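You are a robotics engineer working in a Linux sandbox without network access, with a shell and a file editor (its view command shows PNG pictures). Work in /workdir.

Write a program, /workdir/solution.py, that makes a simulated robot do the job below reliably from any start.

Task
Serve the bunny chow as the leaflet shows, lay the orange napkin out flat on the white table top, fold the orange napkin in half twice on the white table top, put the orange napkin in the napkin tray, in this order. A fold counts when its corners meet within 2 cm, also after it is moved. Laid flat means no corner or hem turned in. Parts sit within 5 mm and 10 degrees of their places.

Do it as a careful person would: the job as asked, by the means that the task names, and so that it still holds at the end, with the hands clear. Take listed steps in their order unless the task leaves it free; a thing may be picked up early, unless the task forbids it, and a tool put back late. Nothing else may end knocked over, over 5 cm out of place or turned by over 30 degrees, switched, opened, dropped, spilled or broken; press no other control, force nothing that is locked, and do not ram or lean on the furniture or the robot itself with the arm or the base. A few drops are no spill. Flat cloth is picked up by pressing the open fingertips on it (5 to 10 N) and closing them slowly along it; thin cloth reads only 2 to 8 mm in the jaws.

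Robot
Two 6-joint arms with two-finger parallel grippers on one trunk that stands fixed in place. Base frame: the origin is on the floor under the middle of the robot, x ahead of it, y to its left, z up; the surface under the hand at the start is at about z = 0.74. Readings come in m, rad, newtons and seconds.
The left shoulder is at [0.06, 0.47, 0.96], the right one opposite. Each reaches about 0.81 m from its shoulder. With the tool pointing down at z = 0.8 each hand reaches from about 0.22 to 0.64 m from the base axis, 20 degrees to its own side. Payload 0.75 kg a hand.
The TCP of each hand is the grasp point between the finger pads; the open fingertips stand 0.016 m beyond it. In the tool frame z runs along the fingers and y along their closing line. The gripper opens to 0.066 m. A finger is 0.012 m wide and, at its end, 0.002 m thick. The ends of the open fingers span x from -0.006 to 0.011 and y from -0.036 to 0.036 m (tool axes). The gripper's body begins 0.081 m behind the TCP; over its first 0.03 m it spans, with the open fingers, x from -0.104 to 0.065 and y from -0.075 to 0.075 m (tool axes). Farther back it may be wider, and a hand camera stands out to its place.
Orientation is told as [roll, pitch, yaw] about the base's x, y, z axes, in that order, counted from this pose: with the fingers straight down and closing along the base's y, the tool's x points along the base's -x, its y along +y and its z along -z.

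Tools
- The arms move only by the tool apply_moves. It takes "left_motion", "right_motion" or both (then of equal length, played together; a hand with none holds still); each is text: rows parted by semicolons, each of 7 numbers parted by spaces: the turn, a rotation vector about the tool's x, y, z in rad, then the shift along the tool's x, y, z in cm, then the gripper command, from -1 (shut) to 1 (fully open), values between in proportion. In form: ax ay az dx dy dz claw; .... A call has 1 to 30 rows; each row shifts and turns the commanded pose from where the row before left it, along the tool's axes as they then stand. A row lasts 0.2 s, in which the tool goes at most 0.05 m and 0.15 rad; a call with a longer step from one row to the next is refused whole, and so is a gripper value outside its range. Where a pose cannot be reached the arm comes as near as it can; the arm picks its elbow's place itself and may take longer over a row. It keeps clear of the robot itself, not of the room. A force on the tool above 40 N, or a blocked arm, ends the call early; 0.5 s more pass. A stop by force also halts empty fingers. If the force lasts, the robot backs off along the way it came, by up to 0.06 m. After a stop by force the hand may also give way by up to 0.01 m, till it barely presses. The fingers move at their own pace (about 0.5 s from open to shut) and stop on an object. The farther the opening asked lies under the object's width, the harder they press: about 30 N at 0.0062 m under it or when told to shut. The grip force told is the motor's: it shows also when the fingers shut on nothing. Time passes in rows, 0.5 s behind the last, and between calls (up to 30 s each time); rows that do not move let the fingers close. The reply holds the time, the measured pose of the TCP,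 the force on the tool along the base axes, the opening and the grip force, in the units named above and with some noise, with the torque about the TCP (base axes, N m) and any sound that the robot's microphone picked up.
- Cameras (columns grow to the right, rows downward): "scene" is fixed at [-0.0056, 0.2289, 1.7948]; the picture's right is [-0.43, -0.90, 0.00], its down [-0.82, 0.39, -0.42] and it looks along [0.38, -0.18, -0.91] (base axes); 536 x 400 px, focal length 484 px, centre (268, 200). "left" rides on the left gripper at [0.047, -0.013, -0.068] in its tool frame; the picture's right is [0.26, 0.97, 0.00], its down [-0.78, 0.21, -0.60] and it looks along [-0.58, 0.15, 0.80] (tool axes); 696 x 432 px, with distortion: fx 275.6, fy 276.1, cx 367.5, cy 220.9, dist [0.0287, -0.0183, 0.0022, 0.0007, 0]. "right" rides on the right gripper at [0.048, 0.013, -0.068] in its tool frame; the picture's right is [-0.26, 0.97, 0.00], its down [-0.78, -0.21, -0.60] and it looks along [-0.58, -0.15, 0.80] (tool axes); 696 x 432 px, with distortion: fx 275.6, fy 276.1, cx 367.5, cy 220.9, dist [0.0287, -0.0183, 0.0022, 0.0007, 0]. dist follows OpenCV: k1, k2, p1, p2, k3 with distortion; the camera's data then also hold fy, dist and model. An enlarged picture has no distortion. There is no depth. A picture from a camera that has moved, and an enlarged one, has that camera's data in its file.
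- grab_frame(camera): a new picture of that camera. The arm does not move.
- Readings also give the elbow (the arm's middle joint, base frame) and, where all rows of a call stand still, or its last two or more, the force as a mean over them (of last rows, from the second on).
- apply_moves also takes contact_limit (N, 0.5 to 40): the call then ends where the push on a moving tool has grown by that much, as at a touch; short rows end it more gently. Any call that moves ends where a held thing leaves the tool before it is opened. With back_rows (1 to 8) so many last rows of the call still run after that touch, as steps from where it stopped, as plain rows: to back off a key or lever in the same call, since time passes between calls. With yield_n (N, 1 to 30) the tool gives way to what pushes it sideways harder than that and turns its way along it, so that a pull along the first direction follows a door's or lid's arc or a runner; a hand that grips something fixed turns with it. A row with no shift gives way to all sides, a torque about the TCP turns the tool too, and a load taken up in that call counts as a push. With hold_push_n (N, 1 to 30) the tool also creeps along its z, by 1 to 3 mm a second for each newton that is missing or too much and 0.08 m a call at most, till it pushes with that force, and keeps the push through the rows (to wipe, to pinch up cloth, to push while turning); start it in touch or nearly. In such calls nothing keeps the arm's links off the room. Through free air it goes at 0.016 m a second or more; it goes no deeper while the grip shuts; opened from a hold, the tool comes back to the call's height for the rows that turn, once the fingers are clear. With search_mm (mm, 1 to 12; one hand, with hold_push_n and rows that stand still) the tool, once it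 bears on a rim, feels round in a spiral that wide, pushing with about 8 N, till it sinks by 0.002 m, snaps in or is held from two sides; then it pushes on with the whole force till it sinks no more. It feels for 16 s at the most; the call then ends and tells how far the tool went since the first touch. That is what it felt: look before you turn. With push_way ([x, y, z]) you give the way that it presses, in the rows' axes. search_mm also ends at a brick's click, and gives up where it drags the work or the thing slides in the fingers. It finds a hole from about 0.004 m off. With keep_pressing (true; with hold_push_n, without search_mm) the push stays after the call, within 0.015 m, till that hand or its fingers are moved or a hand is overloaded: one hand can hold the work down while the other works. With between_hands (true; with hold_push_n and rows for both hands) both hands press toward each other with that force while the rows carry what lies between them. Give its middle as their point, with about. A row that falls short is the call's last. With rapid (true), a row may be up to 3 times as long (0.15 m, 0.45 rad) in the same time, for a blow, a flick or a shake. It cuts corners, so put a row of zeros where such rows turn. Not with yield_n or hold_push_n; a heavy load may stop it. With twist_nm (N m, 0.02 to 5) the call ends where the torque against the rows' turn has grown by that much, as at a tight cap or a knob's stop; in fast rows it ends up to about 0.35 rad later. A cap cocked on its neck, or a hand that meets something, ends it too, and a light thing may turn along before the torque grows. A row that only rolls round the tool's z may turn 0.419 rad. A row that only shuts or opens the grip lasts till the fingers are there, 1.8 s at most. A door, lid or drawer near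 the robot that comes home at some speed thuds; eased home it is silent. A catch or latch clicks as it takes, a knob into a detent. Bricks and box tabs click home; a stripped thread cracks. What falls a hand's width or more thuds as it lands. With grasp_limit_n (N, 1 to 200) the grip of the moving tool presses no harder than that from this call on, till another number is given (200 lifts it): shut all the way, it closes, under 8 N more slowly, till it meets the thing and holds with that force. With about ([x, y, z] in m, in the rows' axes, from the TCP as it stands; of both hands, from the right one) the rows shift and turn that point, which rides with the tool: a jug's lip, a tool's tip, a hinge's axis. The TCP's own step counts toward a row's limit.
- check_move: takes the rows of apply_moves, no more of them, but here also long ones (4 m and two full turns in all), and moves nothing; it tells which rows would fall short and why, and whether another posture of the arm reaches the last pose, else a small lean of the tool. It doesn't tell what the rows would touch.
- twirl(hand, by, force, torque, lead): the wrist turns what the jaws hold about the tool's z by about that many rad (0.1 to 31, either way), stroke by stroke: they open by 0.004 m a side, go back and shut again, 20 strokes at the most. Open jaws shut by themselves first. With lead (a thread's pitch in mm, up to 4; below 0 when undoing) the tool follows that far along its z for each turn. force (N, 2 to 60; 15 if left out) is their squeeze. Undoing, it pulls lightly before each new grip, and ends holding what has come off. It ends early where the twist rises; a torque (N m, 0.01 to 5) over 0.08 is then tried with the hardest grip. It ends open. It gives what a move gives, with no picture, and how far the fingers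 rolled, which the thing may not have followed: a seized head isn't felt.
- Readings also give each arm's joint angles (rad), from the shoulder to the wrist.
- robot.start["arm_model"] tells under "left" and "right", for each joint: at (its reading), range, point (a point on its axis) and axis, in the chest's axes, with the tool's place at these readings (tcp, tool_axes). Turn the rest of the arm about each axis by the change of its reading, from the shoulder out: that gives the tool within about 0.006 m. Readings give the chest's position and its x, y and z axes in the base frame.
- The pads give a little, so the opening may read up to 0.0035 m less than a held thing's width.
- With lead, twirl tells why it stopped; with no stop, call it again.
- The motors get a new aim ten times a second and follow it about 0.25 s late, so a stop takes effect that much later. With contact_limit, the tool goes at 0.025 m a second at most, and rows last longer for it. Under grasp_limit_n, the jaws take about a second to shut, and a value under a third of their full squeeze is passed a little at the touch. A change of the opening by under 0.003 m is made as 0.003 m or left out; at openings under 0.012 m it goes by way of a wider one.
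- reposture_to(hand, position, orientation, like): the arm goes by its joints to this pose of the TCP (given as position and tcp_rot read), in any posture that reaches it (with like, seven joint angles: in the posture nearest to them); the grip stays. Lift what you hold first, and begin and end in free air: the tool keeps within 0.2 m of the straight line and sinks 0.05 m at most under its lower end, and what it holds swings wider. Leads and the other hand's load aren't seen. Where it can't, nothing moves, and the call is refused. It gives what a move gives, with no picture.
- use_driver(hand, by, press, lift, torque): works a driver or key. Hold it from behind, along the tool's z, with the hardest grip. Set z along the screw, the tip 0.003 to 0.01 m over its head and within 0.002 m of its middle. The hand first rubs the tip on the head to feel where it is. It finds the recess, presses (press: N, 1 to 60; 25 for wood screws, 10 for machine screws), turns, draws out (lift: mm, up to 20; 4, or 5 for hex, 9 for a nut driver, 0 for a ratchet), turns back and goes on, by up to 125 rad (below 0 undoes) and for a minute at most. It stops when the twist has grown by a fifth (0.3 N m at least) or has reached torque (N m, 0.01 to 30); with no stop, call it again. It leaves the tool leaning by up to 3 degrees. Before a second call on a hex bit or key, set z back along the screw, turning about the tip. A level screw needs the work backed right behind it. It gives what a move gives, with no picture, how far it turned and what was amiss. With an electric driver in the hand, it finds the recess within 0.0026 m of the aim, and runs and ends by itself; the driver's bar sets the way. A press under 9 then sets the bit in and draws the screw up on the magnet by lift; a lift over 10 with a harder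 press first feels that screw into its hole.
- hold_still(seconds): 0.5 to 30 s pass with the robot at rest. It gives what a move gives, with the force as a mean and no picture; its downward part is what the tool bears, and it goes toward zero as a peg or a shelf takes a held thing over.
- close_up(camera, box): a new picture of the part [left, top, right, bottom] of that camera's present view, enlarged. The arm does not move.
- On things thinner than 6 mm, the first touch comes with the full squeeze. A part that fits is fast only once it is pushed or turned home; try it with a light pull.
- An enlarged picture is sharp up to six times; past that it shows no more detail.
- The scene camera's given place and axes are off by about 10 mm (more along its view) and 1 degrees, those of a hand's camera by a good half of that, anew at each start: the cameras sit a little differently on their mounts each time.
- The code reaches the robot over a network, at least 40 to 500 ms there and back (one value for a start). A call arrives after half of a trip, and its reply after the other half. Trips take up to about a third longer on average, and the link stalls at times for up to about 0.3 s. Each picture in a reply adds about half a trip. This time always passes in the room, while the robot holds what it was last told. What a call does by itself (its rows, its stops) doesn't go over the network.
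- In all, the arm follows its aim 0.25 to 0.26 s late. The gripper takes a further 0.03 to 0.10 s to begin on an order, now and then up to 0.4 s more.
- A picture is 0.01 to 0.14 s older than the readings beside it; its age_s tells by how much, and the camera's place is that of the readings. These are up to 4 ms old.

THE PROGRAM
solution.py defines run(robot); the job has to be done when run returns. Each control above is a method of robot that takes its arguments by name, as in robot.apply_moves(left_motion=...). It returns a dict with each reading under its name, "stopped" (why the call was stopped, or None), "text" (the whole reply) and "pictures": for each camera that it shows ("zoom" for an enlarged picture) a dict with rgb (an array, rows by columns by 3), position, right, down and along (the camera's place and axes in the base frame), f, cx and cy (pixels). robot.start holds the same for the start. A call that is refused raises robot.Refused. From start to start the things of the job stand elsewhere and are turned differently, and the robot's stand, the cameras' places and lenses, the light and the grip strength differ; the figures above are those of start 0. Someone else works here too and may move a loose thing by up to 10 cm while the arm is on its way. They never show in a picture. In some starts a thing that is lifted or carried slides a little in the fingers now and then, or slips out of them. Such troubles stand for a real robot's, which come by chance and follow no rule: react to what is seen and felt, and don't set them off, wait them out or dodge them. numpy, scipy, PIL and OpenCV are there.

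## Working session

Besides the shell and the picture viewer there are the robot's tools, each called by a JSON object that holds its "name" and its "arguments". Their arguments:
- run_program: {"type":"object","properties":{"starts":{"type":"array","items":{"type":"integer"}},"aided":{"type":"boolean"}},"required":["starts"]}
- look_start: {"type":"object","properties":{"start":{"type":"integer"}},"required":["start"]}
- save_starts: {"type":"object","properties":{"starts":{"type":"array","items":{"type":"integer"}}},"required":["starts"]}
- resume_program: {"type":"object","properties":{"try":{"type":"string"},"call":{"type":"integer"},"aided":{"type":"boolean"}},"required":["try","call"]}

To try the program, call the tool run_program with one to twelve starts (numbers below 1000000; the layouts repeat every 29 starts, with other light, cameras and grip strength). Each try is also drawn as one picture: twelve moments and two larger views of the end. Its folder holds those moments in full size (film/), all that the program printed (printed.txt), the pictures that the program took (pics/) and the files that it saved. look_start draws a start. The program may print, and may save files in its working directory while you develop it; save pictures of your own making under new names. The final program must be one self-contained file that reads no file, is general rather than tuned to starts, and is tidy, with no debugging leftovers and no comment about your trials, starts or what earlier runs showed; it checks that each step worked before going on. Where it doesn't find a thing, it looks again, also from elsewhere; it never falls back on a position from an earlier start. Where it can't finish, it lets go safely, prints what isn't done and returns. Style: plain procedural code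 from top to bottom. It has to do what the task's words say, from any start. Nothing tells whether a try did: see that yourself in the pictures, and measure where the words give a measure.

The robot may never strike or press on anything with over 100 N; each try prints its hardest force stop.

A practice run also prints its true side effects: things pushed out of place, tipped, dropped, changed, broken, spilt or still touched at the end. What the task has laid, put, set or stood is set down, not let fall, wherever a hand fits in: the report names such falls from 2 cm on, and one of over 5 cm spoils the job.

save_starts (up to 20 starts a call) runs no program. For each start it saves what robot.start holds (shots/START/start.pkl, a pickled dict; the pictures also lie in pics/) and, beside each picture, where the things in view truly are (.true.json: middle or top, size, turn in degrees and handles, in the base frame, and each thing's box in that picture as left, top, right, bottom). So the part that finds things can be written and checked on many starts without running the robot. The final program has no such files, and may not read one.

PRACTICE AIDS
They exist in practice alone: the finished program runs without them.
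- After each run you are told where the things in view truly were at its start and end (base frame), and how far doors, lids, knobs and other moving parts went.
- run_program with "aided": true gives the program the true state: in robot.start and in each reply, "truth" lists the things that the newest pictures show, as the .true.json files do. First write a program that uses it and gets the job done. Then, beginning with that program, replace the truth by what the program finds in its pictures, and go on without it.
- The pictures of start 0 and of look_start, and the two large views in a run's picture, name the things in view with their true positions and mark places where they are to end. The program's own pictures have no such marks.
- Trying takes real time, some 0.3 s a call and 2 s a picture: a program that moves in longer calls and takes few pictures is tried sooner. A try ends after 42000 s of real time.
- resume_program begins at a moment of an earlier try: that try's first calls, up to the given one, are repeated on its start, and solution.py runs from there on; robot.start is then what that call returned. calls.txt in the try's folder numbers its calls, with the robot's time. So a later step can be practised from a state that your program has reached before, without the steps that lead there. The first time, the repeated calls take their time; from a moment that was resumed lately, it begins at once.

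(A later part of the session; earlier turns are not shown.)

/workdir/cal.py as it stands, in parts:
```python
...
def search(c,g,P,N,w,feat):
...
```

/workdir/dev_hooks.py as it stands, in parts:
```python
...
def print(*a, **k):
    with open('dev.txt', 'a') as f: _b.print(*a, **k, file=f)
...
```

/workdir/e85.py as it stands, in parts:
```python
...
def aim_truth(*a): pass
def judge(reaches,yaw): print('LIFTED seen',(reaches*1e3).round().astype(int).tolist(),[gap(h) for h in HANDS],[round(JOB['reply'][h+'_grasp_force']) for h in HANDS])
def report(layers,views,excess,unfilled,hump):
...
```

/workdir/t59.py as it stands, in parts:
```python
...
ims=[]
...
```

```bash
cd /workdir && cat > t83.py <<'E'
import glob,re,sys
for f in sorted(glob.glob('runs/%s_*/dev.txt'%sys.argv[1])):
    if len(sys.argv)>2 and f.split('start')[1].split('/')[0] not in sys.argv[2:]: continue
    print('\n==',f[5:-8],end=' ')
    for l in open(f):
        m=re.match(r'LAY share ([\d.]+) slack (-?\d+) side (\d+) \[(.*?)\](.*)',l)
        if m: print('(%s %s %s %s)'%(m[1][2:4],m[2],m[3],''.join('%d'%min(9,float(x)*10) for x in m[4].split())),end='')
        elif l.startswith('   pair'): print('P'+l.split()[1].replace('-1','-').replace('1','+')+'1'*(len(re.findall('left|right',l))==1)+'F'*('True' in l),end='')
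        elif l.startswith('   span'): print('L',end='')
        elif l.startswith('   stroke'): print('s',end='')
        elif l.startswith('   unroll'): print('u',end='')
        elif l.startswith('   brush'): print('B',end='')
        elif 'stop:' in l: print('!',end='')
        elif l.startswith('   tested 0.00'): print(' OPEN',end='')
        elif l.startswith('FOLD'): print(' F'+l.split()[1],end='')
        elif l.startswith('CHECK'): print(' '+re.sub(r'excess |unfilled |\.(?= |\])','',l.strip()),end='\n   ')
        elif 'checkpoint flat' in l or 'checkpoint room' in l: print(' %s@%d'%(l.split()[1][:4],float(l.split()[-1])),end='')
        elif l.startswith('FINAL'): print(' '+l.split()[-1],end='')
print()
E
python3 t83.py 202
```

```text
== 202_start154  room@339(31 198 133 6908)P+L(87 25 256 7895)(92 14 281 8996)(95 1 292 8998) [-0.@512 F1 CHECK 2 [-2  2] 0.037 hump 5 t 585
    F2! CHECK 4 [3 4] 0.057 hump 15 t 735
   (24 213 138 8500)P+L(61 119 133 0095)P-L!!!(84 67 242 6056)(88 39 255 6047)(84 44 256 6047)uu(86 40 256 6047)(86 39 257 5047)P+L(87 49 262 8048)(86 37 255 7048)(86 39 252 6004)uu(89 36 253 7048)(85 41 254 7046)P+Fs(78 112 223 7000)(87 44 257 7048)(86 41 253 6057)!uu(88 36 252 7006)(93 43 266 8056)(86 39 249 8057)(86 38 257 8088)P-L!!!!!!(76 54 212 7609)(90 49 265 4057)!!(81 32 228 7458)(85 41 245 8058)(85 38 247 7047)P+L(86 65 259 8050)(88 35 255 6057)(86 38 253 5057)uu(88 36 251 7058)!(86 37 250 6057)P+FL!!(74 58 222 8559)P+L(91 24 275 0686)(94 15 286 6686)(95 3 289 6988) [-0.@2378 F1 CHECK 2 [-2  4] 0.053 hump 9 t 2459
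    F2 F2 CHECK 4 [4 7] 0.072 hump 11 t 2706
    0.46 0.35 1.18 0.82 0.31 0.21
== 202_start155  room@521(28 222 118 0090)P+s(36 213 131 4090)P+L(89 50 246 0895)(87 34 242 0985)(87 31 241 0995)(87 35 238 0985)(85 31 237 0985)P-L(83 44 227 0746)(92 37 265 0865)(91 20 275 0896)uu(90 22 270 0796)(92 19 275 0896)(91 20 272 0995)P-FL(76 56 229 5084)(68 86 203 5474)P-L(92 11 270 9587)(93 11 274 9798)(94 2 284 8788)uu(95 1 284 9798)(95 3 286 8798) [@1460 F1 CHECK 2 [1 4] 0.033 hump 7 t 1536
    F2 F2 CHECK 4 [-3  3] 0.045 hump 19 t 1762
   (24 208 142 6486)P+!L(22 222 123 5748)P+L(36 135 70 5066)P-s(38 129 66 0685)P-L(38 142 124 8600)P-L(66 122 172 7040)P+L(90 25 272 4885)(95 8 282 0897)B(91 17 289 6886)(94 10 290 7888) [-0.@2319 F1 CHECK 2 [-1  8] 0.055 hump 5 t 2394
    F2 CHECK 4 [3 3] 0.039 hump 5 t 2533
    0.66 0.54 0.56 0.74 0.24 0.68
== 202_start156  room@448(26 222 111 0090)P+L(86 50 256 0995)(89 28 261 0795)(88 29 267 0897)uu(91 24 278 6896)(94 6 289 6884) [-0.@696 F1 CHECK 2 [-1  4] 0.046 hump 6 t 770
    F2 F2 CHECK 4 [1 3] 0.031 hump 10 t 991
    0.57 0.3 0.22 0.35 0.21 0.25
== 202_start157  room@332(28 223 126 5080)P+(29 219 137 9064)P+L(85 51 243 0495)(93 12 274 8596)(94 6 279 7698)uu(95 5 290 8686) [-0.@623 F1 CHECK 2 [-1  2] 0.036 hump 4 t 701
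    F2 CHECK 4 [3 9] 0.060 hump 12 t 840
   (25 207 141 5890)P+L(75 125 213 0907)(76 121 211 0907)P-(77 128 208 0907)(77 101 213 0948)P+L(76 65 229 4957)(76 45 232 5987)(84 34 252 0986)uu(89 24 279 7997)(93 5 288 7997) [@1360 F1 CHECK 2 [-1  4] 0.058 hump 6 t 1438
    F2 F2 F2 F2 F2 F2 OPEN OPEN OPEN OPENL 0.9 0.1 0.26 0.46 0.21 0.3
== 202_start158  room@338(33 185 112 8090)P+L(86 26 260 4990)(93 12 281 6994)(95 3 291 7995) [-0.@496 F1 CHECK 2 [-1  2] 0.051 hump 7 t 565
    F2 CHECK 4 [-1  8] 0.089 hump 13 t 699
   (24 210 142 7997)P+L(58 132 163 0604)P+L(55 135 134 0004)P+L(71 83 199 0870)P-L(80 32 248 7957)(92 17 282 7967)(94 4 286 7986) [@1069 F1 CHECK 2 [-3  6] 0.053 hump 11 t 1136
    OPENL(91 28 270 6990)(94 10 288 6996) [@1263 F1 CHECK 2 [-1  6] 0.045 hump 9 t 1329
    F2 F2 F2 F2 F2 F2 CHECK 4 [ 8 11] 0.083 hump 10 t 1993
   (25 209 140 6980)P+!L(30 219 130 0050)P+L(65 140 204 0080)P-L(61 148 194 0070)P+s(53 193 174 0070)P-L(58 158 178 8060)P-L(60 137 153 0060)P-L(49 166 152 7050)P-L(50 154 145 7060)P-L 0.32 0.59 0.32 0.21 0.27 0.36
== 202_start159  room@370(29 207 142 7456)P+s(39 203 117 8080)P+L(83 39 256 5894)(89 19 269 6995)(95 3 289 6996) [-0.@541 F1 CHECK 2 [-1  2] 0.049 hump 6 t 608
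    F2 CHECK 4 [1 3] 0.062 hump 9 t 733
   (24 208 144 9997)P+L(44 112 133 6890)P-s(41 132 129 6890)P+s(40 136 131 8506)P+L(46 93 106 8684)P+L(47 119 113 6084)P+L(55 116 168 0097)P+1L(36 129 121 7997)P-L(35 151 137 0090)P+L(50 147 98 7790)P-L(36 140 101 0080)P+L(42 222 173 8000)P+L(42 217 166 8000)P+L(40 233 160 6004)P+1L(34 152 85 0074)P-L(33 43 20 0440)P+!!!(32 89 20 0000)P+!L(34 137 107 0000)P+s(32 134 104 4000)P+L(35 129 136 0000)P+!L(36 126 108 0000)P+L(35 126 119 0000)P+(34 124 114 0000)P+1L(36 144 76 4600)P-L(46 182 159 4000)P-s!(46 208 170 0405)P-s(43 203 148 0500)P-s!(43 200 151 0705)P+!!!!!!!!!!!!(45 202 172 0000)P-!!(44 200 161 0400)P+1L(35 122 84 0070)P-L 0.42 0.34 0.61 0.31 0.41 0.33
== 202_start160  room@515(29 206 121 9090)P+(33 204 116 7080)P+L(91 16 273 9890)(93 14 287 8995)(95 0 292 7994) [-0.@775 F1 CHECK 2 [-1 -2] 0.032 hump 5 t 870
    F2 CHECK 4 [5 6] 0.084 hump 18 t 1038
   (24 207 142 8975)P+!L(46 153 122 0889)P+L(84 30 256 5895)(94 10 282 6987)(95 1 290 8997) [@1337 F1 CHECK 2 [-1  2] 0.048 hump 8 t 1424
    F2 CHECK 4 [7 7] 0.092 hump 14 t 1601
   (24 207 143 8986)P+!L(31 221 142 7097)P-L(44 117 93 5587)P+L!(55 136 92 0607)P+L(62 146 163 0007)P-L(67 165 212 9086)P+(68 182 221 9080)P-L(43 198 146 0504)P+s!(40 234 144 0700)P-L(34 253 150 5050)P+L(81 77 243 6090)(88 50 262 7090) 0.45 0.11 0.61 0.52 0.2 0.53
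== 202_start161  room@518(36 187 99 4090)P+s(45 175 110 0480)P+L(84 36 257 0995)(90 27 269 0995)(92 17 266 0896)uu(93 12 282 0998)B(88 24 278 0996)(93 10 283 0896)B(88 17 284 4994)(91 6 286 0894)P-FL(80 38 234 6786)(76 50 234 6895)P-L(93 9 280 8687)(94 9 281 7798)(95 3 286 8798) [@1173 F1 CHECK 2 [3 2] 0.038 hump 6 t 1246
    F2 CHECK 4 [3 3] 0.041 hump 10 t 1390
    0.56 0.4 0.74 0.55 0.31 0.87
== 202_start162  room@572(26 227 104 8470)P+s(36 209 107 8080)P+L(93 8 279 8897)(94 10 286 8997) [-0.@707 F1 CHECK 2 [-3  4] 0.043 hump 6 t 770
    F2 CHECK 4 [3 5] 0.075 hump 17 t 900
   (24 217 144 6087)P+(23 218 133 7087)P-L(53 172 146 0959)P-L(55 141 167 0040)P-L(54 177 153 0507)P-L(57 185 182 0600)P-s!(57 184 184 0704)P+1L(40 120 81 0000)P+L(35 118 56 0000)P+L(36 145 49 0000)P+L(60 114 185 0087)P+L(65 109 207 0096)P-L(83 49 252 7077)(90 21 269 7099)(90 21 267 7099)uu(90 23 270 7098)(92 27 274 7097)(90 19 272 7097)P+FL(75 60 230 0857)(68 69 216 0847)P+1L(42 122 29 4704)P+!(43 212 146 5707)P+L OPENL(64 131 142 0700)P-L(87 53 254 0754)(94 24 265 0650)(93 21 261 0850)uu 0.26 0.55 1.48 0.4 0.23 0.37
== 202_start163 ! room@495(27 205 130 9885)P+L(89 40 255 0996)(90 24 267 0896)(88 25 257 0886)uu(89 25 262 0897)(89 25 260 0897)(89 23 260 0987)P-L(90 35 260 0877)(91 30 262 0896)(90 21 255 0796)uu(91 24 267 0897)(89 24 254 0796)(90 23 261 0896)P-L(89 32 257 0786)(89 28 264 0897)(89 29 260 0877)uu(89 26 259 0887)(89 28 262 0897)(88 27 258 0887)P+FL(73 51 218 7608)P+L(90 40 254 6077)(92 17 278 7477)(95 3 286 7598) [@1629 F1 CHECK 2 [1 2] 0.034 hump 7 t 1702
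    F2 CHECK 4 [0 3] 0.040 hump 15 t 1846
   (24 205 146 9595)P+!(21 223 121 9948)P-L(24 248 99 0440)P+L(41 154 126 0060)P+L(51 174 134 0044)P-s(52 171 139 0054)P-L(91 21 276 9478)(94 6 288 9988) [-0.@2293 F1(82 36 231 9787)(84 34 229 8897)(89 28 252 8797)uu(95 11 286 9898) [-0.@2506 F1 CHECK 2 [-2  6] 0.061 hump 16 t 2592
    F2 F2 F2 F2 F2 CHECK 4 [ 1 23] 0.130 hump 12 t 3172
    0.32 0.77 1.11 1.12 0.32 0.37
== 202_start164  room@411(28 199 130 9498)P+L(90 14 273 8990)(92 10 278 9995)(94 4 286 9995) [-0.@605 F1 CHECK 2 [-2  4] 0.046 hump 8 t 690
    F2 F2 F2 CHECK 4 [ 7 15] 0.129 hump 13 t 1068
   (25 215 139 4490)P+L(46 174 139 5900)P+L(48 179 122 4090)P-L(45 165 93 0076)P+(46 163 95 0066)P-(46 164 97 0066)P-s!!(46 164 96 0066)P+1s!!(46 164 96 0066)P+s!(46 164 96 0066)P+L(86 40 251 7486)(92 16 260 7485)(94 16 266 7494)uu(93 16 266 6495)(94 21 273 7085)(91 19 264 7095)P-FL(79 37 242 4994)(79 47 243 5896)(75 51 245 5897)P-L(86 33 229 0787)(91 19 268 0797)(90 20 266 0898)uu(91 16 271 0897)(91 17 267 0998)(91 17 268 0998)B(87 26 266 0998)P+FL(77 50 228 7880)(72 65 222 6775)P+L 0.38 0.42 1.43 1.48 0.43 0.22
== 202_start165  room@338(29 209 95 0009)P+(31 204 112 0080)P+L(50 174 175 0497)P-s(51 169 191 0097)P-L(90 33 270 8788)(94 5 288 8988) [@613 F1 CHECK 2 [ 1 -0] 0.036 hump 9 t 684
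    F2 F2 F2 F2 OPENL(93 14 285 8998)(95 6 289 8998) [@1639 F1 CHECK 2 [0 2] 0.027 hump 8 t 1713
    F2 F2 F2 CHECK 4 [-1  1] 0.030 hump 11 t 2114
    0.6 0.36 0.95 1.73 0.23 0.53
```

```bash
cd /workdir && cat t81.py t80.sh; python3 t81.py | tail -80; diff src_bak_0150/p8_fold.py src/p8_fold.py; grep -n "^NIP" src_bak_*/p8_fold.py
```

```text
import glob,re,numpy as np,sys
rows=[]
for f in sorted(glob.glob('runs/1[89][0-9]_*/dev.txt')+glob.glob('runs/2*/dev.txt')):
    L=open(f).read().split('\n');last=None;cur=None
    for l in L:
        m=re.search(r'LIFTED 2 seen \[\[(\d+), (\d+)\], \[(\d+), (\d+)\]\].*\[(0\.\d+), (0\.\d+)\]',l)
        if m: last=[float(x) for x in m.groups()];cur=None
        m=re.search(r'CHECK 4 true (\d+) top (\d+) excess \[\s*(-?\d+)\.\s+(-?\d+)\.\] unfilled ([-\d.]+) hump (\w+)',l)
        if m and last:
            v=[float(x) for x in m.groups()]
            if cur is None: cur=dict(f=f[5:-8],lift=last,v=v,tray=None);rows.append(cur)
        m=re.search(r'TRAY max (\d+)',l)
        if m and cur: cur['tray']=int(m.group(1))
for r in rows:
    v=r['v'];r['mess']=max(max(abs(v[2]),abs(v[3]))/9,v[4]/.066,v[5]/16)
    R=np.array(r['lift'][:4]).reshape(2,2);r['un']=max(np.abs(R-119).max()/9,np.abs(np.diff(R)).max()/6.5)
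if __name__=='__main__':
  for r in sorted(rows,key=lambda r:r['mess']):
    v=r['v'];print(r['f'].replace('_start','/'),'%.2f'%r['mess'],'T%d'%v[0],'>',r['tray'],'ex %d,%d u%d h%d'%(v[2],v[3],v[4]*1e3,v[5] if v[5]==v[5] else -1),'| %d,%d %d,%d'%tuple(r['lift'][:4]),'g%.0f,%.0f'%(r['lift'][4]*1e4,r['lift'][5]*1e4),'%.1f'%r['un'])
for f in runs/$1_start*/dev.txt; do echo "== $f" | sed 's/runs.*_start//;s/.dev.txt//'; sed -n '/^CHECK 2/,$p' $f | grep -v '^Not done' | grep -E '^CHECK|^DRESS|nip|pinched U|LIFTED 2|laid|^TRAY|stop:|^END' | sed -E 's/.*loose//; s/[0-9]>[0-9]: //g; s/\| z.*max/max/; s/, /,/g; s/ top [0-9]+//; s/LIFTED 2 //; s/\] \[[-0-9 ]*\] h \[[0-9,]*\]/]/; s/ rel .*//; s/shift.*//; s/pinched//; s/END.*\]/END/; s/stop: row.*\): (.{20}).*/\1/' | tr -d "'" | tr -s ' ' | awk '/nip/{printf "\n%s",$0;next}{printf " |%s",$0}END{print ""}'; done
198/94 0.65 T10 > 7 ex 1,1 u43 h10 | 117,121 120,120 g36,31 0.6
195/115 0.68 T13 > 8 ex 1,2 u45 h10 | 119,117 125,118 g34,34 1.1
196/98 0.68 T8 > 5 ex 1,3 u45 h10 | 122,120 122,122 g38,34 0.3
182/80 0.69 T12 > 8 ex -1,3 u43 h11 | 119,119 117,118 g39,55 0.2
182/87 0.69 T16 > 10 ex -1,1 u36 h11 | 120,119 121,123 g26,51 0.4
197/110 0.69 T7 > None ex 1,2 u39 h11 | 120,116 121,119 g33,27 0.6
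190/91 0.70 T15 > 12 ex 2,4 u46 h11 | 121,124 125,121 g44,31 0.7
196/96 0.70 T10 > 4 ex 1,2 u46 h8 | 123,122 123,122 g45,45 0.4
198/104 0.70 T11 > 9 ex 1,3 u46 h10 | 120,122 122,120 g20,35 0.3
198/93 0.70 T9 > 4 ex 0,3 u46 h11 | 119,118 121,117 g32,30 0.6
190/110 0.71 T17 > 9 ex 1,5 u47 h11 | 119,122 119,125 g33,24 0.9
193/120 0.71 T12 > 6 ex 1,2 u47 h10 | 120,122 124,120 g25,25 0.6
196/117 0.71 T9 > None ex 1,3 u47 h9 | 119,119 122,124 g36,40 0.6
197/100 0.71 T12 > None ex -1,5 u47 h9 | 117,118 120,122 g24,39 0.3
190/94 0.74 T19 > 9 ex 1,3 u49 h10 | 125,123 115,123 g44,32 1.2
196/115 0.75 T9 > 5 ex 2,3 u43 h12 | 122,117 122,121 g37,34 0.8
197/120 0.75 T11 > 7 ex -1,0 u33 h12 | 119,122 125,122 g37,28 0.7
198/105 0.75 T14 > 10 ex 1,1 u38 h12 | 120,118 119,120 g31,29 0.3
201/141 0.75 T40 > None ex 0,1 u45 h12 | 122,118 122,118 g37,31 0.6
196/99 0.76 T16 > 9 ex 0,1 u50 h11 | 119,115 124,120 g34,28 0.6
193/115 0.77 T12 > 6 ex 1,1 u51 h11 | 119,118 123,119 g26,31 0.6
193/99 0.77 T14 > 8 ex -1,1 u51 h9 | 118,117 118,118 g24,30 0.2
201/95 0.79 T14 > None ex 1,3 u52 h10 | 121,119 122,120 g37,37 0.3
195/101 0.81 T18 > None ex 1,1 u33 h13 | 119,119 125,119 g34,32 0.9
197/98 0.81 T10 > None ex -1,3 u38 h13 | 116,118 120,117 g34,27 0.5
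190/91 0.83 T29 > None ex 3,5 u55 h11 | 121,119 125,118 g26,29 1.1
190/92 0.88 T24 > None ex 2,7 u54 h14 | 119,118 120,116 g23,31 0.6
201/112 0.88 T16 > None ex -1,2 u44 h14 | 119,116 119,117 g32,28 0.5
192/98 0.91 T18 > None ex 3,5 u60 h11 | 118,119 124,119 g23,23 0.8
182/83 0.94 T22 > 14 ex 3,5 u56 h15 | 121,117 121,123 g23,23 0.6
190/115 0.94 T20 > None ex 1,5 u57 h15 | 120,116 122,120 g25,22 0.6
196/116 0.94 T14 > 10 ex 3,3 u62 h14 | 120,117 123,118 g35,28 0.8
190/100 1.00 T26 > None ex 2,9 u61 h11 | 119,123 122,120 g33,24 0.6
198/102 1.05 T22 > 20 ex 3,9 u69 h10 | 116,118 119,113 g36,31 0.9
190/91 1.06 T25 > None ex 1,5 u70 h17 | 121,120 126,121 g26,26 0.8
196/101 1.06 T26 > None ex -1,1 u28 h17 | 119,119 124,117 g35,29 1.1
201/97 1.08 T25 > None ex 0,3 u71 h16 | 122,125 119,122 g35,32 0.7
182/82 1.12 T23 > 15 ex 0,4 u57 h18 | 123,121 123,119 g38,25 0.6
182/85 1.14 T23 > 21 ex 3,5 u75 h14 | 120,117 124,123 g22,26 0.6
190/100 1.14 T17 > 14 ex 4,10 u75 h5 | 119,115 126,116 g27,30 1.5
192/117 1.17 T91 > None ex 2,9 u77 h18 | 120,120 120,117 g20,24 0.5
197/118 1.17 T21 > 13 ex 5,9 u77 h10 | 115,118 120,112 g32,30 1.2
193/100 1.19 T29 > 17 ex 1,4 u62 h19 | 118,117 122,120 g21,27 0.3
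193/98 1.22 T25 > 19 ex 9,11 u78 h12 | 123,121 124,116 g27,23 1.2
196/111 1.22 T22 > 10 ex 7,11 u76 h9 | 121,120 118,117 g32,30 0.2
192/120 1.23 T16 > None ex 5,8 u81 h19 | 121,119 121,122 g28,25 0.3
195/118 1.23 T79 > 20 ex -1,8 u81 h12 | 121,123 124,125 g41,39 0.7
192/119 1.32 T46 > 8 ex 8,10 u87 h17 | 115,121 126,119 g24,24 1.1
195/99 1.38 T17 > 19 ex 1,7 u91 h15 | 121,119 126,122 g44,32 0.8
198/106 1.39 T55 > 46 ex 7,7 u92 h13 | 122,119 122,120 g33,25 0.5
195/100 1.44 T47 > 43 ex 3,11 u95 h18 | 117,118 124,119 g45,33 0.8
190/115 1.44 T32 > 29 ex 11,13 u92 h14 | 123,126 127,119 g27,31 1.2
192/118 1.44 T39 > 31 ex 3,13 u77 h20 | 115,120 123,118 g23,23 0.8
195/120 1.44 T53 > 51 ex 7,13 u94 h12 | 126,121 123,114 g47,34 1.4
182/78 1.48 T34 > 27 ex 11,11 u98 h12 | 116,119 119,127 g24,29 1.2
190/115 1.48 T30 > None ex 4,7 u98 h18 | 121,117 126,121 g24,24 0.8
193/89 1.53 T37 > None ex 8,10 u101 h21 | 114,122 114,127 g19,34 2.0
198/112 1.56 T34 > 28 ex 5,14 u100 h13 | 121,116 110,116 g32,24 1.0
182/81 1.56 T27 > 16 ex 6,8 u103 h20 | 122,118 120,123 g43,26 0.6
195/96 1.67 T57 > 22 ex 1,5 u110 h14 | 120,118 125,122 g38,35 0.7
190/93 1.78 T37 > None ex 7,16 u113 h10 | 124,116 114,118 g39,30 1.2
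182/84 1.79 T50 > 49 ex 11,14 u118 h16 | 124,121 127,113 g41,26 2.2
193/110 1.86 T39 > None ex 7,14 u123 h11 | 117,123 121,118 g33,42 0.9
193/118 1.98 T80 > None ex 5,16 u131 h20 | 116,122 107,115 g16,25 1.3
182/88 2.33 T53 > 49 ex 2,21 u124 h16 | 129,119 109,125 g22,22 2.5
190/96 2.33 T83 > 71 ex 6,21 u137 h18 | 125,124 117,126 g24,19 1.4
196/100 2.67 T66 > 68 ex 14,23 u176 h9 | 117,119 124,127 g27,24 0.9
190/99 2.89 T72 > None ex 23,26 u188 h15 | 120,118 124,122 g24,22 0.6
193/90 3.22 T89 > None ex 15,29 u180 h9 | 119,118 122,120 g27,20 0.3
190/89 3.38 T107 > None ex 27,29 u223 h12 | 128,120 113,121 g25,97 1.2
196/118 3.50 T93 > None ex 24,29 u231 h9 | 124,122 122,135 g39,25 2.0
190/96 3.67 T86 > None ex 33,33 u222 h7 | 127,126 118,126 g42,99 1.2
195/98 3.78 T94 > None ex 27,34 u232 h13 | 122,120 130,130 g30,30 1.2
198/95 4.00 T83 > None ex 18,36 u208 h17 | 124,120 124,123 g34,19 0.6
195/110 4.56 T128 > None ex -5,28 u301 h3 | 131,130 134,137 g39,36 2.0
190/96 5.44 T109 > None ex 38,49 u274 h9 | 118,122 129,122 g38,22 1.1
192/121 6.11 T180 > None ex 31,55 u292 h18 | 123,121 123,123 g18,20 0.4
192/122 6.11 T172 > None ex 19,55 u276 h18 | 119,115 120,122 g23,20 0.6
193/96 9.33 T219 > None ex 15,84 u271 h24 | 142,135 130,122 g18,19 2.6
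192/124 12.78 T254 > None ex 9,115 u238 h22 | 130,123 128,124 g15,22 1.2
13d12
< DRESSING = np.array([(-0.054, 0.03, 0.4), (-0.06, 0.1, 0.3), (-0.01, 0.095, 0.35), (0.027, 0.064, 0.45), (0.053, 0.035, 0.55), (0.068, 0.015, 0.6)])
20c19
< NIP = (0.0015, 0.0012)
---
> NIP = (0.0015, 0.0014)
21a21,22
> # For two layers and for four: how far a tidy fold may be off its size, what share of its rectangle it may leave bare, and its highest hump.
> TIDY = {2: (0.011, 0.062, 0.0095), 4: (0.0065, 0.054, 0.0135)}
159a161,165
> def holds_one_layer(hand):
>     """True if the ridge in this hand is too thin for two layers, allowing for how it is squeezed."""
>     return gap(hand) + 2e-5 * min(JOB["reply"][hand + "_grasp_force"], 20) < 0.00262
> 
> 
169,170c175,176
<     # A hand that has missed the inner layer holds little, and that layer still lies far out.
<     missed = any(gap(hand) < 0.00262 and reach.sum() > 0.2475 for hand, reach in zip(HANDS, reaches)) and layers == 2
---
>     # At the crease, on the left, the inner layer may follow without being held.
>     missed = layers == 2 and (holds_one_layer("right") or (holds_one_layer("left") and reaches[0].sum() > 0.2475))
273c279
<     return max(np.abs(excess).max() / 0.009, unfilled / (0.042 + 0.006 * layers), hump / (0.008 + 0.002 * layers))
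---
>     return (np.array([np.abs(excess).max(), unfilled, hump]) / TIDY[layers]).max()
276,278c282,284
< def carry_route(crease, across, goal, steps):
<     """The grip on the middle of a crease, given as [x, y, the way out], and the route from there through these steps to a goal."""
<     tilt, inset = 0.5, 0.008
---
> def carry_route(crease, across):
>     """The grip on the middle of a crease, given as [x, y, the way out], and the route from there into the tray."""
>     tilt, inset, goal = 0.5, 0.008, PLACE["tray"]
281c287
<     route = route_of(np.r_[goal[:2], grip[2:5], grip[5] + entry - crease[2]], way(entry), steps)
---
>     route = route_of(np.r_[goal[:2], grip[2:5], grip[5] + entry - crease[2]], way(entry), ENTERING)
297c303
<         route = carry_route(np.r_[laid([0.074, 0.0], place), entry], across, PLACE["tray"], ENTERING)
---
>         route = carry_route(np.r_[laid([0.074, 0.0], place), entry], across)
331,332c337,338
< def draw_by_crease(place, across, goal, steps):
<     """Slide the folded napkin to this place, take it by its last crease and draw it through these steps to the goal.  True if it was taken."""
---
> def draw_by_crease(place, across):
>     """Slide the folded napkin to this place, take it by its last crease and draw it into the tray.  True if it was taken."""
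343c349
<         grip, *route = carry_route(crease, across, goal, steps)
---
>         grip, *route = carry_route(crease, across)
357,362d362
< def dress():
<     """Draw the twice folded napkin along the table by its last crease, which pulls the slack out of its layers.  True if it was taken."""
<     goal = np.array([max(JOB["edge"] + 0.12, 0.37), JOB["spot"][1] + 0.06, np.pi / 2])
<     return draw_by_crease(goal - [0.0, 0.12, 0.0], -np.pi / 2, goal, DRESSING)
< 
< 
390c390
<     return draw_by_crease(*plan_entry(), PLACE["tray"], ENTERING) and square_in_tray()
---
>     return draw_by_crease(*plan_entry()) and square_in_tray()
src_bak_0015/p8_fold.py:21:NIP = (0.0027, 0.0022)
src_bak_0150/p8_fold.py:20:NIP = (0.0015, 0.0012)
src_bak_0220/p8_fold.py:19:NIP = (0.0015, 0.0014)
```

```bash
cd /workdir && for f in runs/202_*/dev.txt; do echo "== $f"; awk '/^FOLD 2/{p=1} /^FOLD 1|^LAY/{p=0} p' $f | grep -E "nip|LIFTED|CHECK|low |lag" | sed -E 's/.*nip.*nip/nip/; s/LIFTED seen//; s/excess|unfilled//g' | tr -d "[]'," | tr '\n' ' ' | sed -E 's/ +/ /g; s/0\.00([0-9])/\1/g; s/ lag/\n lag/g' ; echo; done
```

```text
== runs/202_start154/dev.txt

 lag 0 nip 3.0/12 2.4/17 119 116 123 121 3 24 12 17 low 12 13 3 24 CHECK 4 3. 4. 0.057 hump 15 t 735
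 lag -2 nip 3.6/12 3.6/14 121 120 123 128 36 36 12 14
 lag 1 nip 3.0/12 3.9/14 120 116 121 125 3 39 12 14 low 14 13 3 39 CHECK 4 4. 7. 0.072 hump 11 t 2706 low 24 21 
== runs/202_start155/dev.txt

 lag 0 nip 3.6/8 3.4/8 128 119 115 122 36 34 8 8
 lag -1 nip 3.7/8 3.0/6 118 119 122 122 37 3 8 6 low 12 12 36 29 CHECK 4 -3. 3. 0.045 hump 19 t 1762
 lag 1 nip 3.6/7 3.2/8 122 121 124 127 36 32 7 8 low 13 12 37 32 CHECK 4 3. 3. 0.039 hump 5 t 2533 low 20 19 
== runs/202_start156/dev.txt

 lag 3 nip 3.3/10 2.0/5 122 120 126 123 33 2 11 5
 lag 0 nip 3.6/8 4.6/12 120 119 125 120 36 46 8 12 low 11 13 36 46 CHECK 4 1. 3. 0.031 hump 10 t 991 low 26 23 
== runs/202_start157/dev.txt

 lag -1 nip 3.0/13 2.7/16 120 116 121 116 3 27 13 16 low 12 13 3 27 CHECK 4 3. 9. 0.060 hump 12 t 840
 lag 3 nip 1.5/27 1.9/18 125 131 129 129 15 19 27 18
 lag 3 nip 1.5/27 2.3/14 128 126 135 113 15 23 26 14
 lag -4 nip 1.9/16 3.4/17 123 123 106 128 19 34 16 17
 lag 4 nip 1.9/13 2.3/12 129 130 137 126 19 23 13 12
 lag 4 nip 1.9/17 2.7/10 126 118 117 120 19 27 17 9
 lag 4 nip 1.9/17 3.0/11 125 115 119 115 19 3 17 10 
== runs/202_start158/dev.txt

 lag 1 nip 3.2/7 2.9/9 118 122 123 118 32 29 7 8 low 13 14 32 29 CHECK 4 -1. 8. 0.089 hump 13 t 699
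 lag -2 nip 3.2/7 2.6/12 124 127 119 131 32 26 7 12
 lag -3 nip 2.6/13 2.3/5 120 116 121 120 26 23 13 5
 lag 2 nip 3.2/7 2.9/9 119 105 109 116 32 29 7 9
 lag -2 nip 2.6/11 4.1/13 116 124 121 121 26 41 11 13
 lag -2 nip 3.2/6 4.3/14 119 106 120 115 32 43 6 14
 lag -2 nip 3.2/10 3.2/8 122 129 121 115 32 32 9 9 low 12 14 35 29 CHECK 4 8. 11. 0.083 hump 10 t 1993 
== runs/202_start159/dev.txt

 lag 1 nip 3.2/12 3.2/14 121 120 123 120 32 32 12 14 low 12 12 32 34 CHECK 4 1. 3. 0.062 hump 9 t 733 
== runs/202_start160/dev.txt

 lag 0 nip 3.1/12 2.9/11 120 116 124 122 31 29 12 11 low 13 12 31 29 CHECK 4 5. 6. 0.084 hump 18 t 1038
 lag 1 nip 3.4/12 2.9/10 121 120 117 122 34 29 12 11 low 12 14 34 28 CHECK 4 7. 7. 0.092 hump 14 t 1601 
== runs/202_start161/dev.txt

 lag -1 nip 3.2/12 3.7/18 118 124 126 122 32 37 12 18 low 14 12 32 37 CHECK 4 3. 3. 0.041 hump 10 t 1390 low 25 16 
== runs/202_start162/dev.txt

 lag -1 nip 2.0/11 3.2/7 118 122 122 121 2 32 12 7 low 13 13 2 32 CHECK 4 3. 5. 0.075 hump 17 t 900 
== runs/202_start163/dev.txt

 lag 1 nip 3.6/7 2.7/6 118 122 125 123 36 27 8 6 low 12 13 36 27 CHECK 4 0. 3. 0.040 hump 15 t 1846
 lag -3 nip 3.3/7 2.7/14 119 129 118 123 33 27 7 14
 lag -2 nip 3.6/8 3.0/6 122 124 116 123 36 27 8 7
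 lag -1 nip 3.6/9 2.1/11 124 128 121 124 36 21 9 12
 lag -4 nip 3.3/8 3.6/10 120 128 119 122 33 36 8 10
 lag -4 nip 1.8/27 3.3/9 120 113 120 115 18 33 27 9 low 12 13 18 33 CHECK 4 1. 23. 0.130 hump 12 t 3172 
== runs/202_start164/dev.txt

 lag -2 nip 3.1/12 2.0/18 125 120 123 126 31 2 12 17
 lag -1 nip 2.7/15 2.0/14 124 122 121 125 27 2 15 14
 lag 0 nip 3.1/9 3.1/10 125 120 120 121 31 31 8 10 low 14 12 34 31 CHECK 4 7. 15. 0.129 hump 13 t 1068 
== runs/202_start165/dev.txt

 lag 4 nip 3.0/13 2.3/4 119 125 126 131 3 23 12 4
 lag -0 nip 3.3/12 2.3/16 122 127 116 138 33 23 12 16
 lag 4 nip 3.3/11 3.3/11 129 120 139 112 33 33 11 11
 lag 4 nip 2.6/6 2.6/14 126 109 130 102 26 26 6 13
 lag 2 nip 3.0/8 2.3/5 119 124 130 123 3 23 9 5
 lag 2 nip 3.0/12 3.3/14 116 120 111 119 3 3 12 13
 lag -1 nip 3.0/12 4.0/18 123 120 117 121 3 4 12 17 low 12 12 3 4 CHECK 4 -1. 1. 0.030 hump 11 t 2114 low 21 23 
```

```bash
cd /workdir && cat > t84.py <<'E'
import glob,re,cv2,numpy as np
rows=[]
for f in sorted(glob.glob('runs/202_*/dev.txt')):
    d=f[:-8];ims=sorted(glob.glob(d+'/x*_*.png'),key=lambda p:int(re.search(r'/x(\d+)_',p)[1]))
    L=open(f).read().split('\n');ks=[i for i,l in enumerate(L) if l.startswith('CHECK 4')]
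    js=[i for i,p in enumerate(ims) if p.endswith('L4.png')]
    for k,j in zip(ks,js):
        nxt=[p for p in ims[j+1:j+6] if p.endswith('lay.png')]
        if len(nxt)<4: continue
        T=[re.sub(r' t \d+','',l.strip()) for l in L[k:k+90] if l.startswith('   tested') or l.startswith('   span')][:4]
        print(d[-3:],' | '.join(re.sub(r'(\d\.\d{4})\d+',r'\1',t) for t in T))
        r=np.hstack([cv2.resize(cv2.imread(p)[40:600,40:600],(240,240),interpolation=cv2.INTER_AREA) for p in nxt[:4]])
        cv2.putText(r,d[-3:],(3,18),0,.6,(0,0,255),2);rows.append(r)
if len(rows)%2: rows.append(rows[0]*0)
h=len(rows)//2
cv2.imwrite('v/a.png',np.hstack([np.vstack(rows[:h]),np.vstack(rows[h:])]))
E
python3 t84.py
```

```text
154 tested 0.0 [0.0021, 0.0018] | span 0.1085 [0.0021, 0.0018] | tested 0.0 [0.0018, 0.0018] | span 0.1860 [0.0018, 0.0018]
155 tested 0.0 [0.0021, 0.0018] | span 0.1005 [0.0021, 0.0018] | tested 0.0 [0.0019, 0.0018] | span 0.1288 [0.0019, 0.0018]
157 tested 0.0 [0.0019, 0.0015] | span 0.1274 [0.0019, 0.0019] | tested 0.0 [0.0015, 0.0015] | span 0.2081 [0.0015, 0.0015]
158 tested 0.0 [0.0017, 0.0017] | span 0.1005 [0.0017, 0.0017] | tested 0.0 [0.0023, 0.0017] | span 0.2948 [0.002, 0.0017]
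158 tested 0.0 [0.0017, 0.0017] | span 0.1212 [0.0017, 0.002] | tested 0.0 [0.0023, 0.0017] | span 0.1449 [0.0023, 0.0017]
159 tested 0.0 [0.0025, 0.0017] | span 0.0975 [0.0025, 0.0017] | tested 0.0 [0.0017, 0.0042] | span 0.2314 [0.0017, 0.004]
160 tested 0.0 [0.0021, 0.0015] | span 0.0966 [0.0021, 0.0015] | tested 0.0 [0.002, 0.0022] | span 0.2192 [0.002, 0.0022]
160 tested 0.0 [0.0014, 0.0041] | span 0.0988 [0.0014, 0.0041] | tested 0.0 [0.0029, 0.0017] | span 0.2535 [0.0029, 0.0017]
162 tested 0.0 [0.003, 0.0018] | span 0.1189 [0.0029, 0.0018] | tested 0.0 [0.0018, 0.0027] | span 0.2480 [0.0018, 0.0027]
163 tested 0.0 [0.0009, 0.0021] | tested 0.0 [0.0027, 0.0024] | span 0.1233 [0.0027, 0.0024] | tested 0.0 [0.0018, 0.0018]
164 tested 0.0 [0.0037, 0.002] | span 0.1319 [0.0037, 0.002] | tested 0.0 [0.0034, 0.002] | span 0.1750 [0.0034, 0.002]
```

View /workdir/v/a.png

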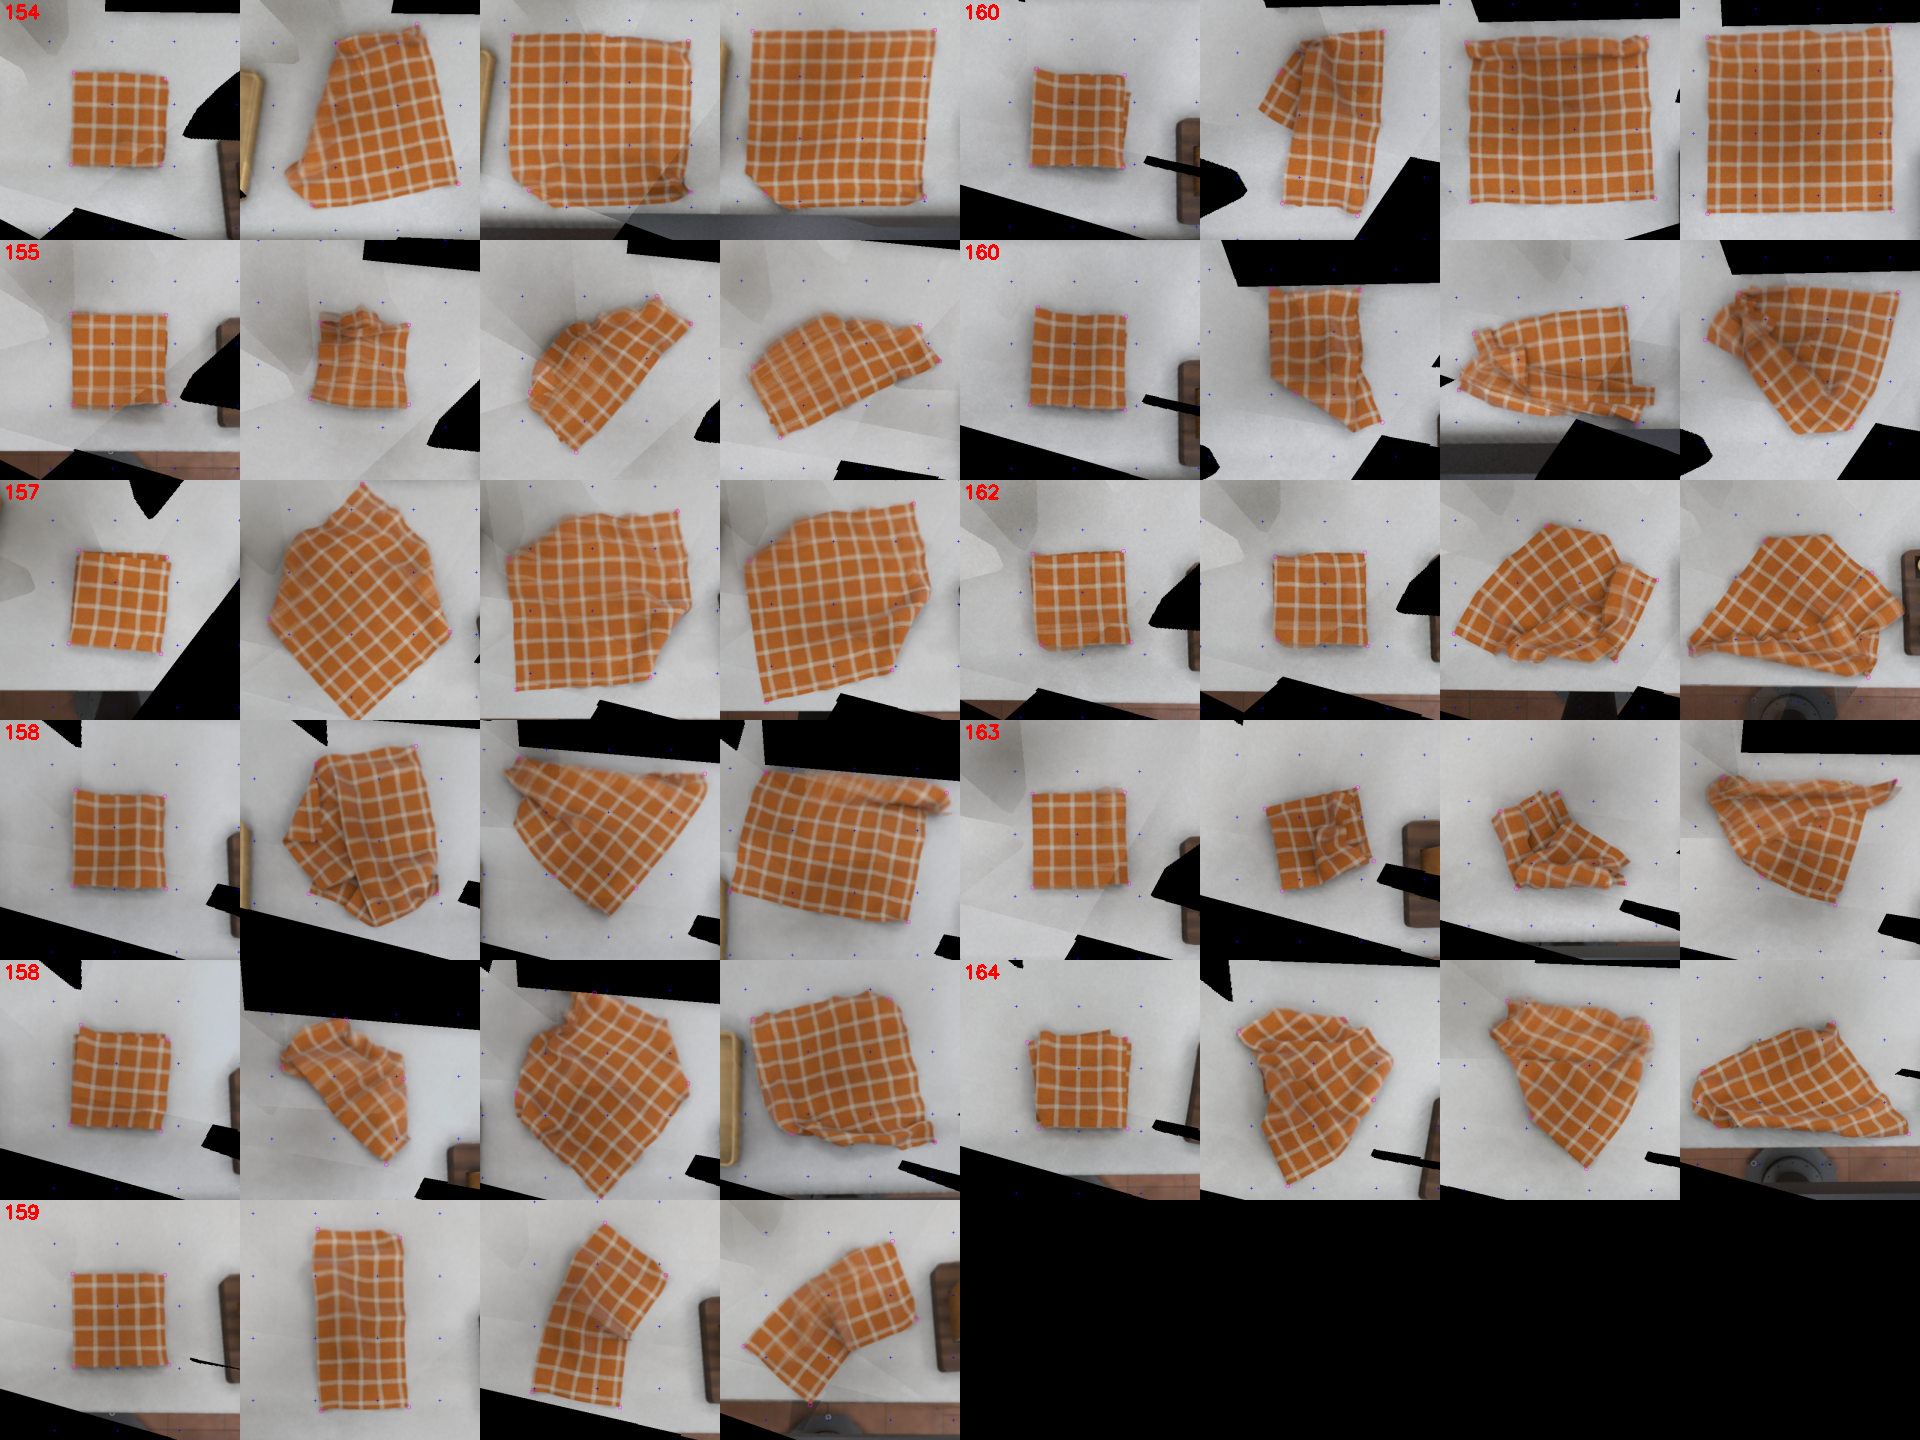

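```bash
cd /workdir && grep -il "iron" e*.py src_bak*/*.py | tr '\n' ' '; cat > t85.py <<'E'
import glob,re,cv2,numpy as np,sys
rows=[]
for spec in sys.argv[2:]:
    s,a=spec.split(':');a=int(a)
    d='runs/%s_start%s'%(sys.argv[1],s);ims=sorted(glob.glob(d+'/x*_lay.png'),key=lambda p:int(re.search(r'/x(\d+)_',p)[1]))
    B=open(d+'/dev.txt').read().split('LAY share')[1:];r=[]
    for p,b in list(zip(ims,B))[a:][:8]:
        im=cv2.imread(p);t=''
        m=re.search(r'pair (-?1) (\{.*\}) (\w+)',b)
        if m:
            t=m[1]+'F'*(m[3]=='True');P=np.array([[float(x) for x in q.split(',')] for q in re.findall(r'array\(\[(.*?)\]',m[2])])
            t+=' '+' '.join('%d,%d'%(q[0]*100,q[1]*100) for q in P)
        m=re.search(r'span ([\d.]+|None) \[(.*?), (.*?)\]',b);u=''
        if m: u='sp %s g %d %d'%(m[1][2:5],float(m[2])*1e4,float(m[3])*1e4)
        im=cv2.resize(im[20:,20:],(240,240),interpolation=cv2.INTER_AREA);cv2.putText(im,s+' '+t,(3,14),0,.5,(0,0,255),1);cv2.putText(im,u,(3,234),0,.5,(0,120,0),2);r.append(im)
    rows.append(np.hstack(r+[r[0]*0]*(8-len(r))))
cv2.imwrite('v/a.png',np.vstack(rows))
E
python3 t85.py 202 158:-8 159:7 159:15 159:23 160:-10 162:6
```

```text
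e76.py 
```

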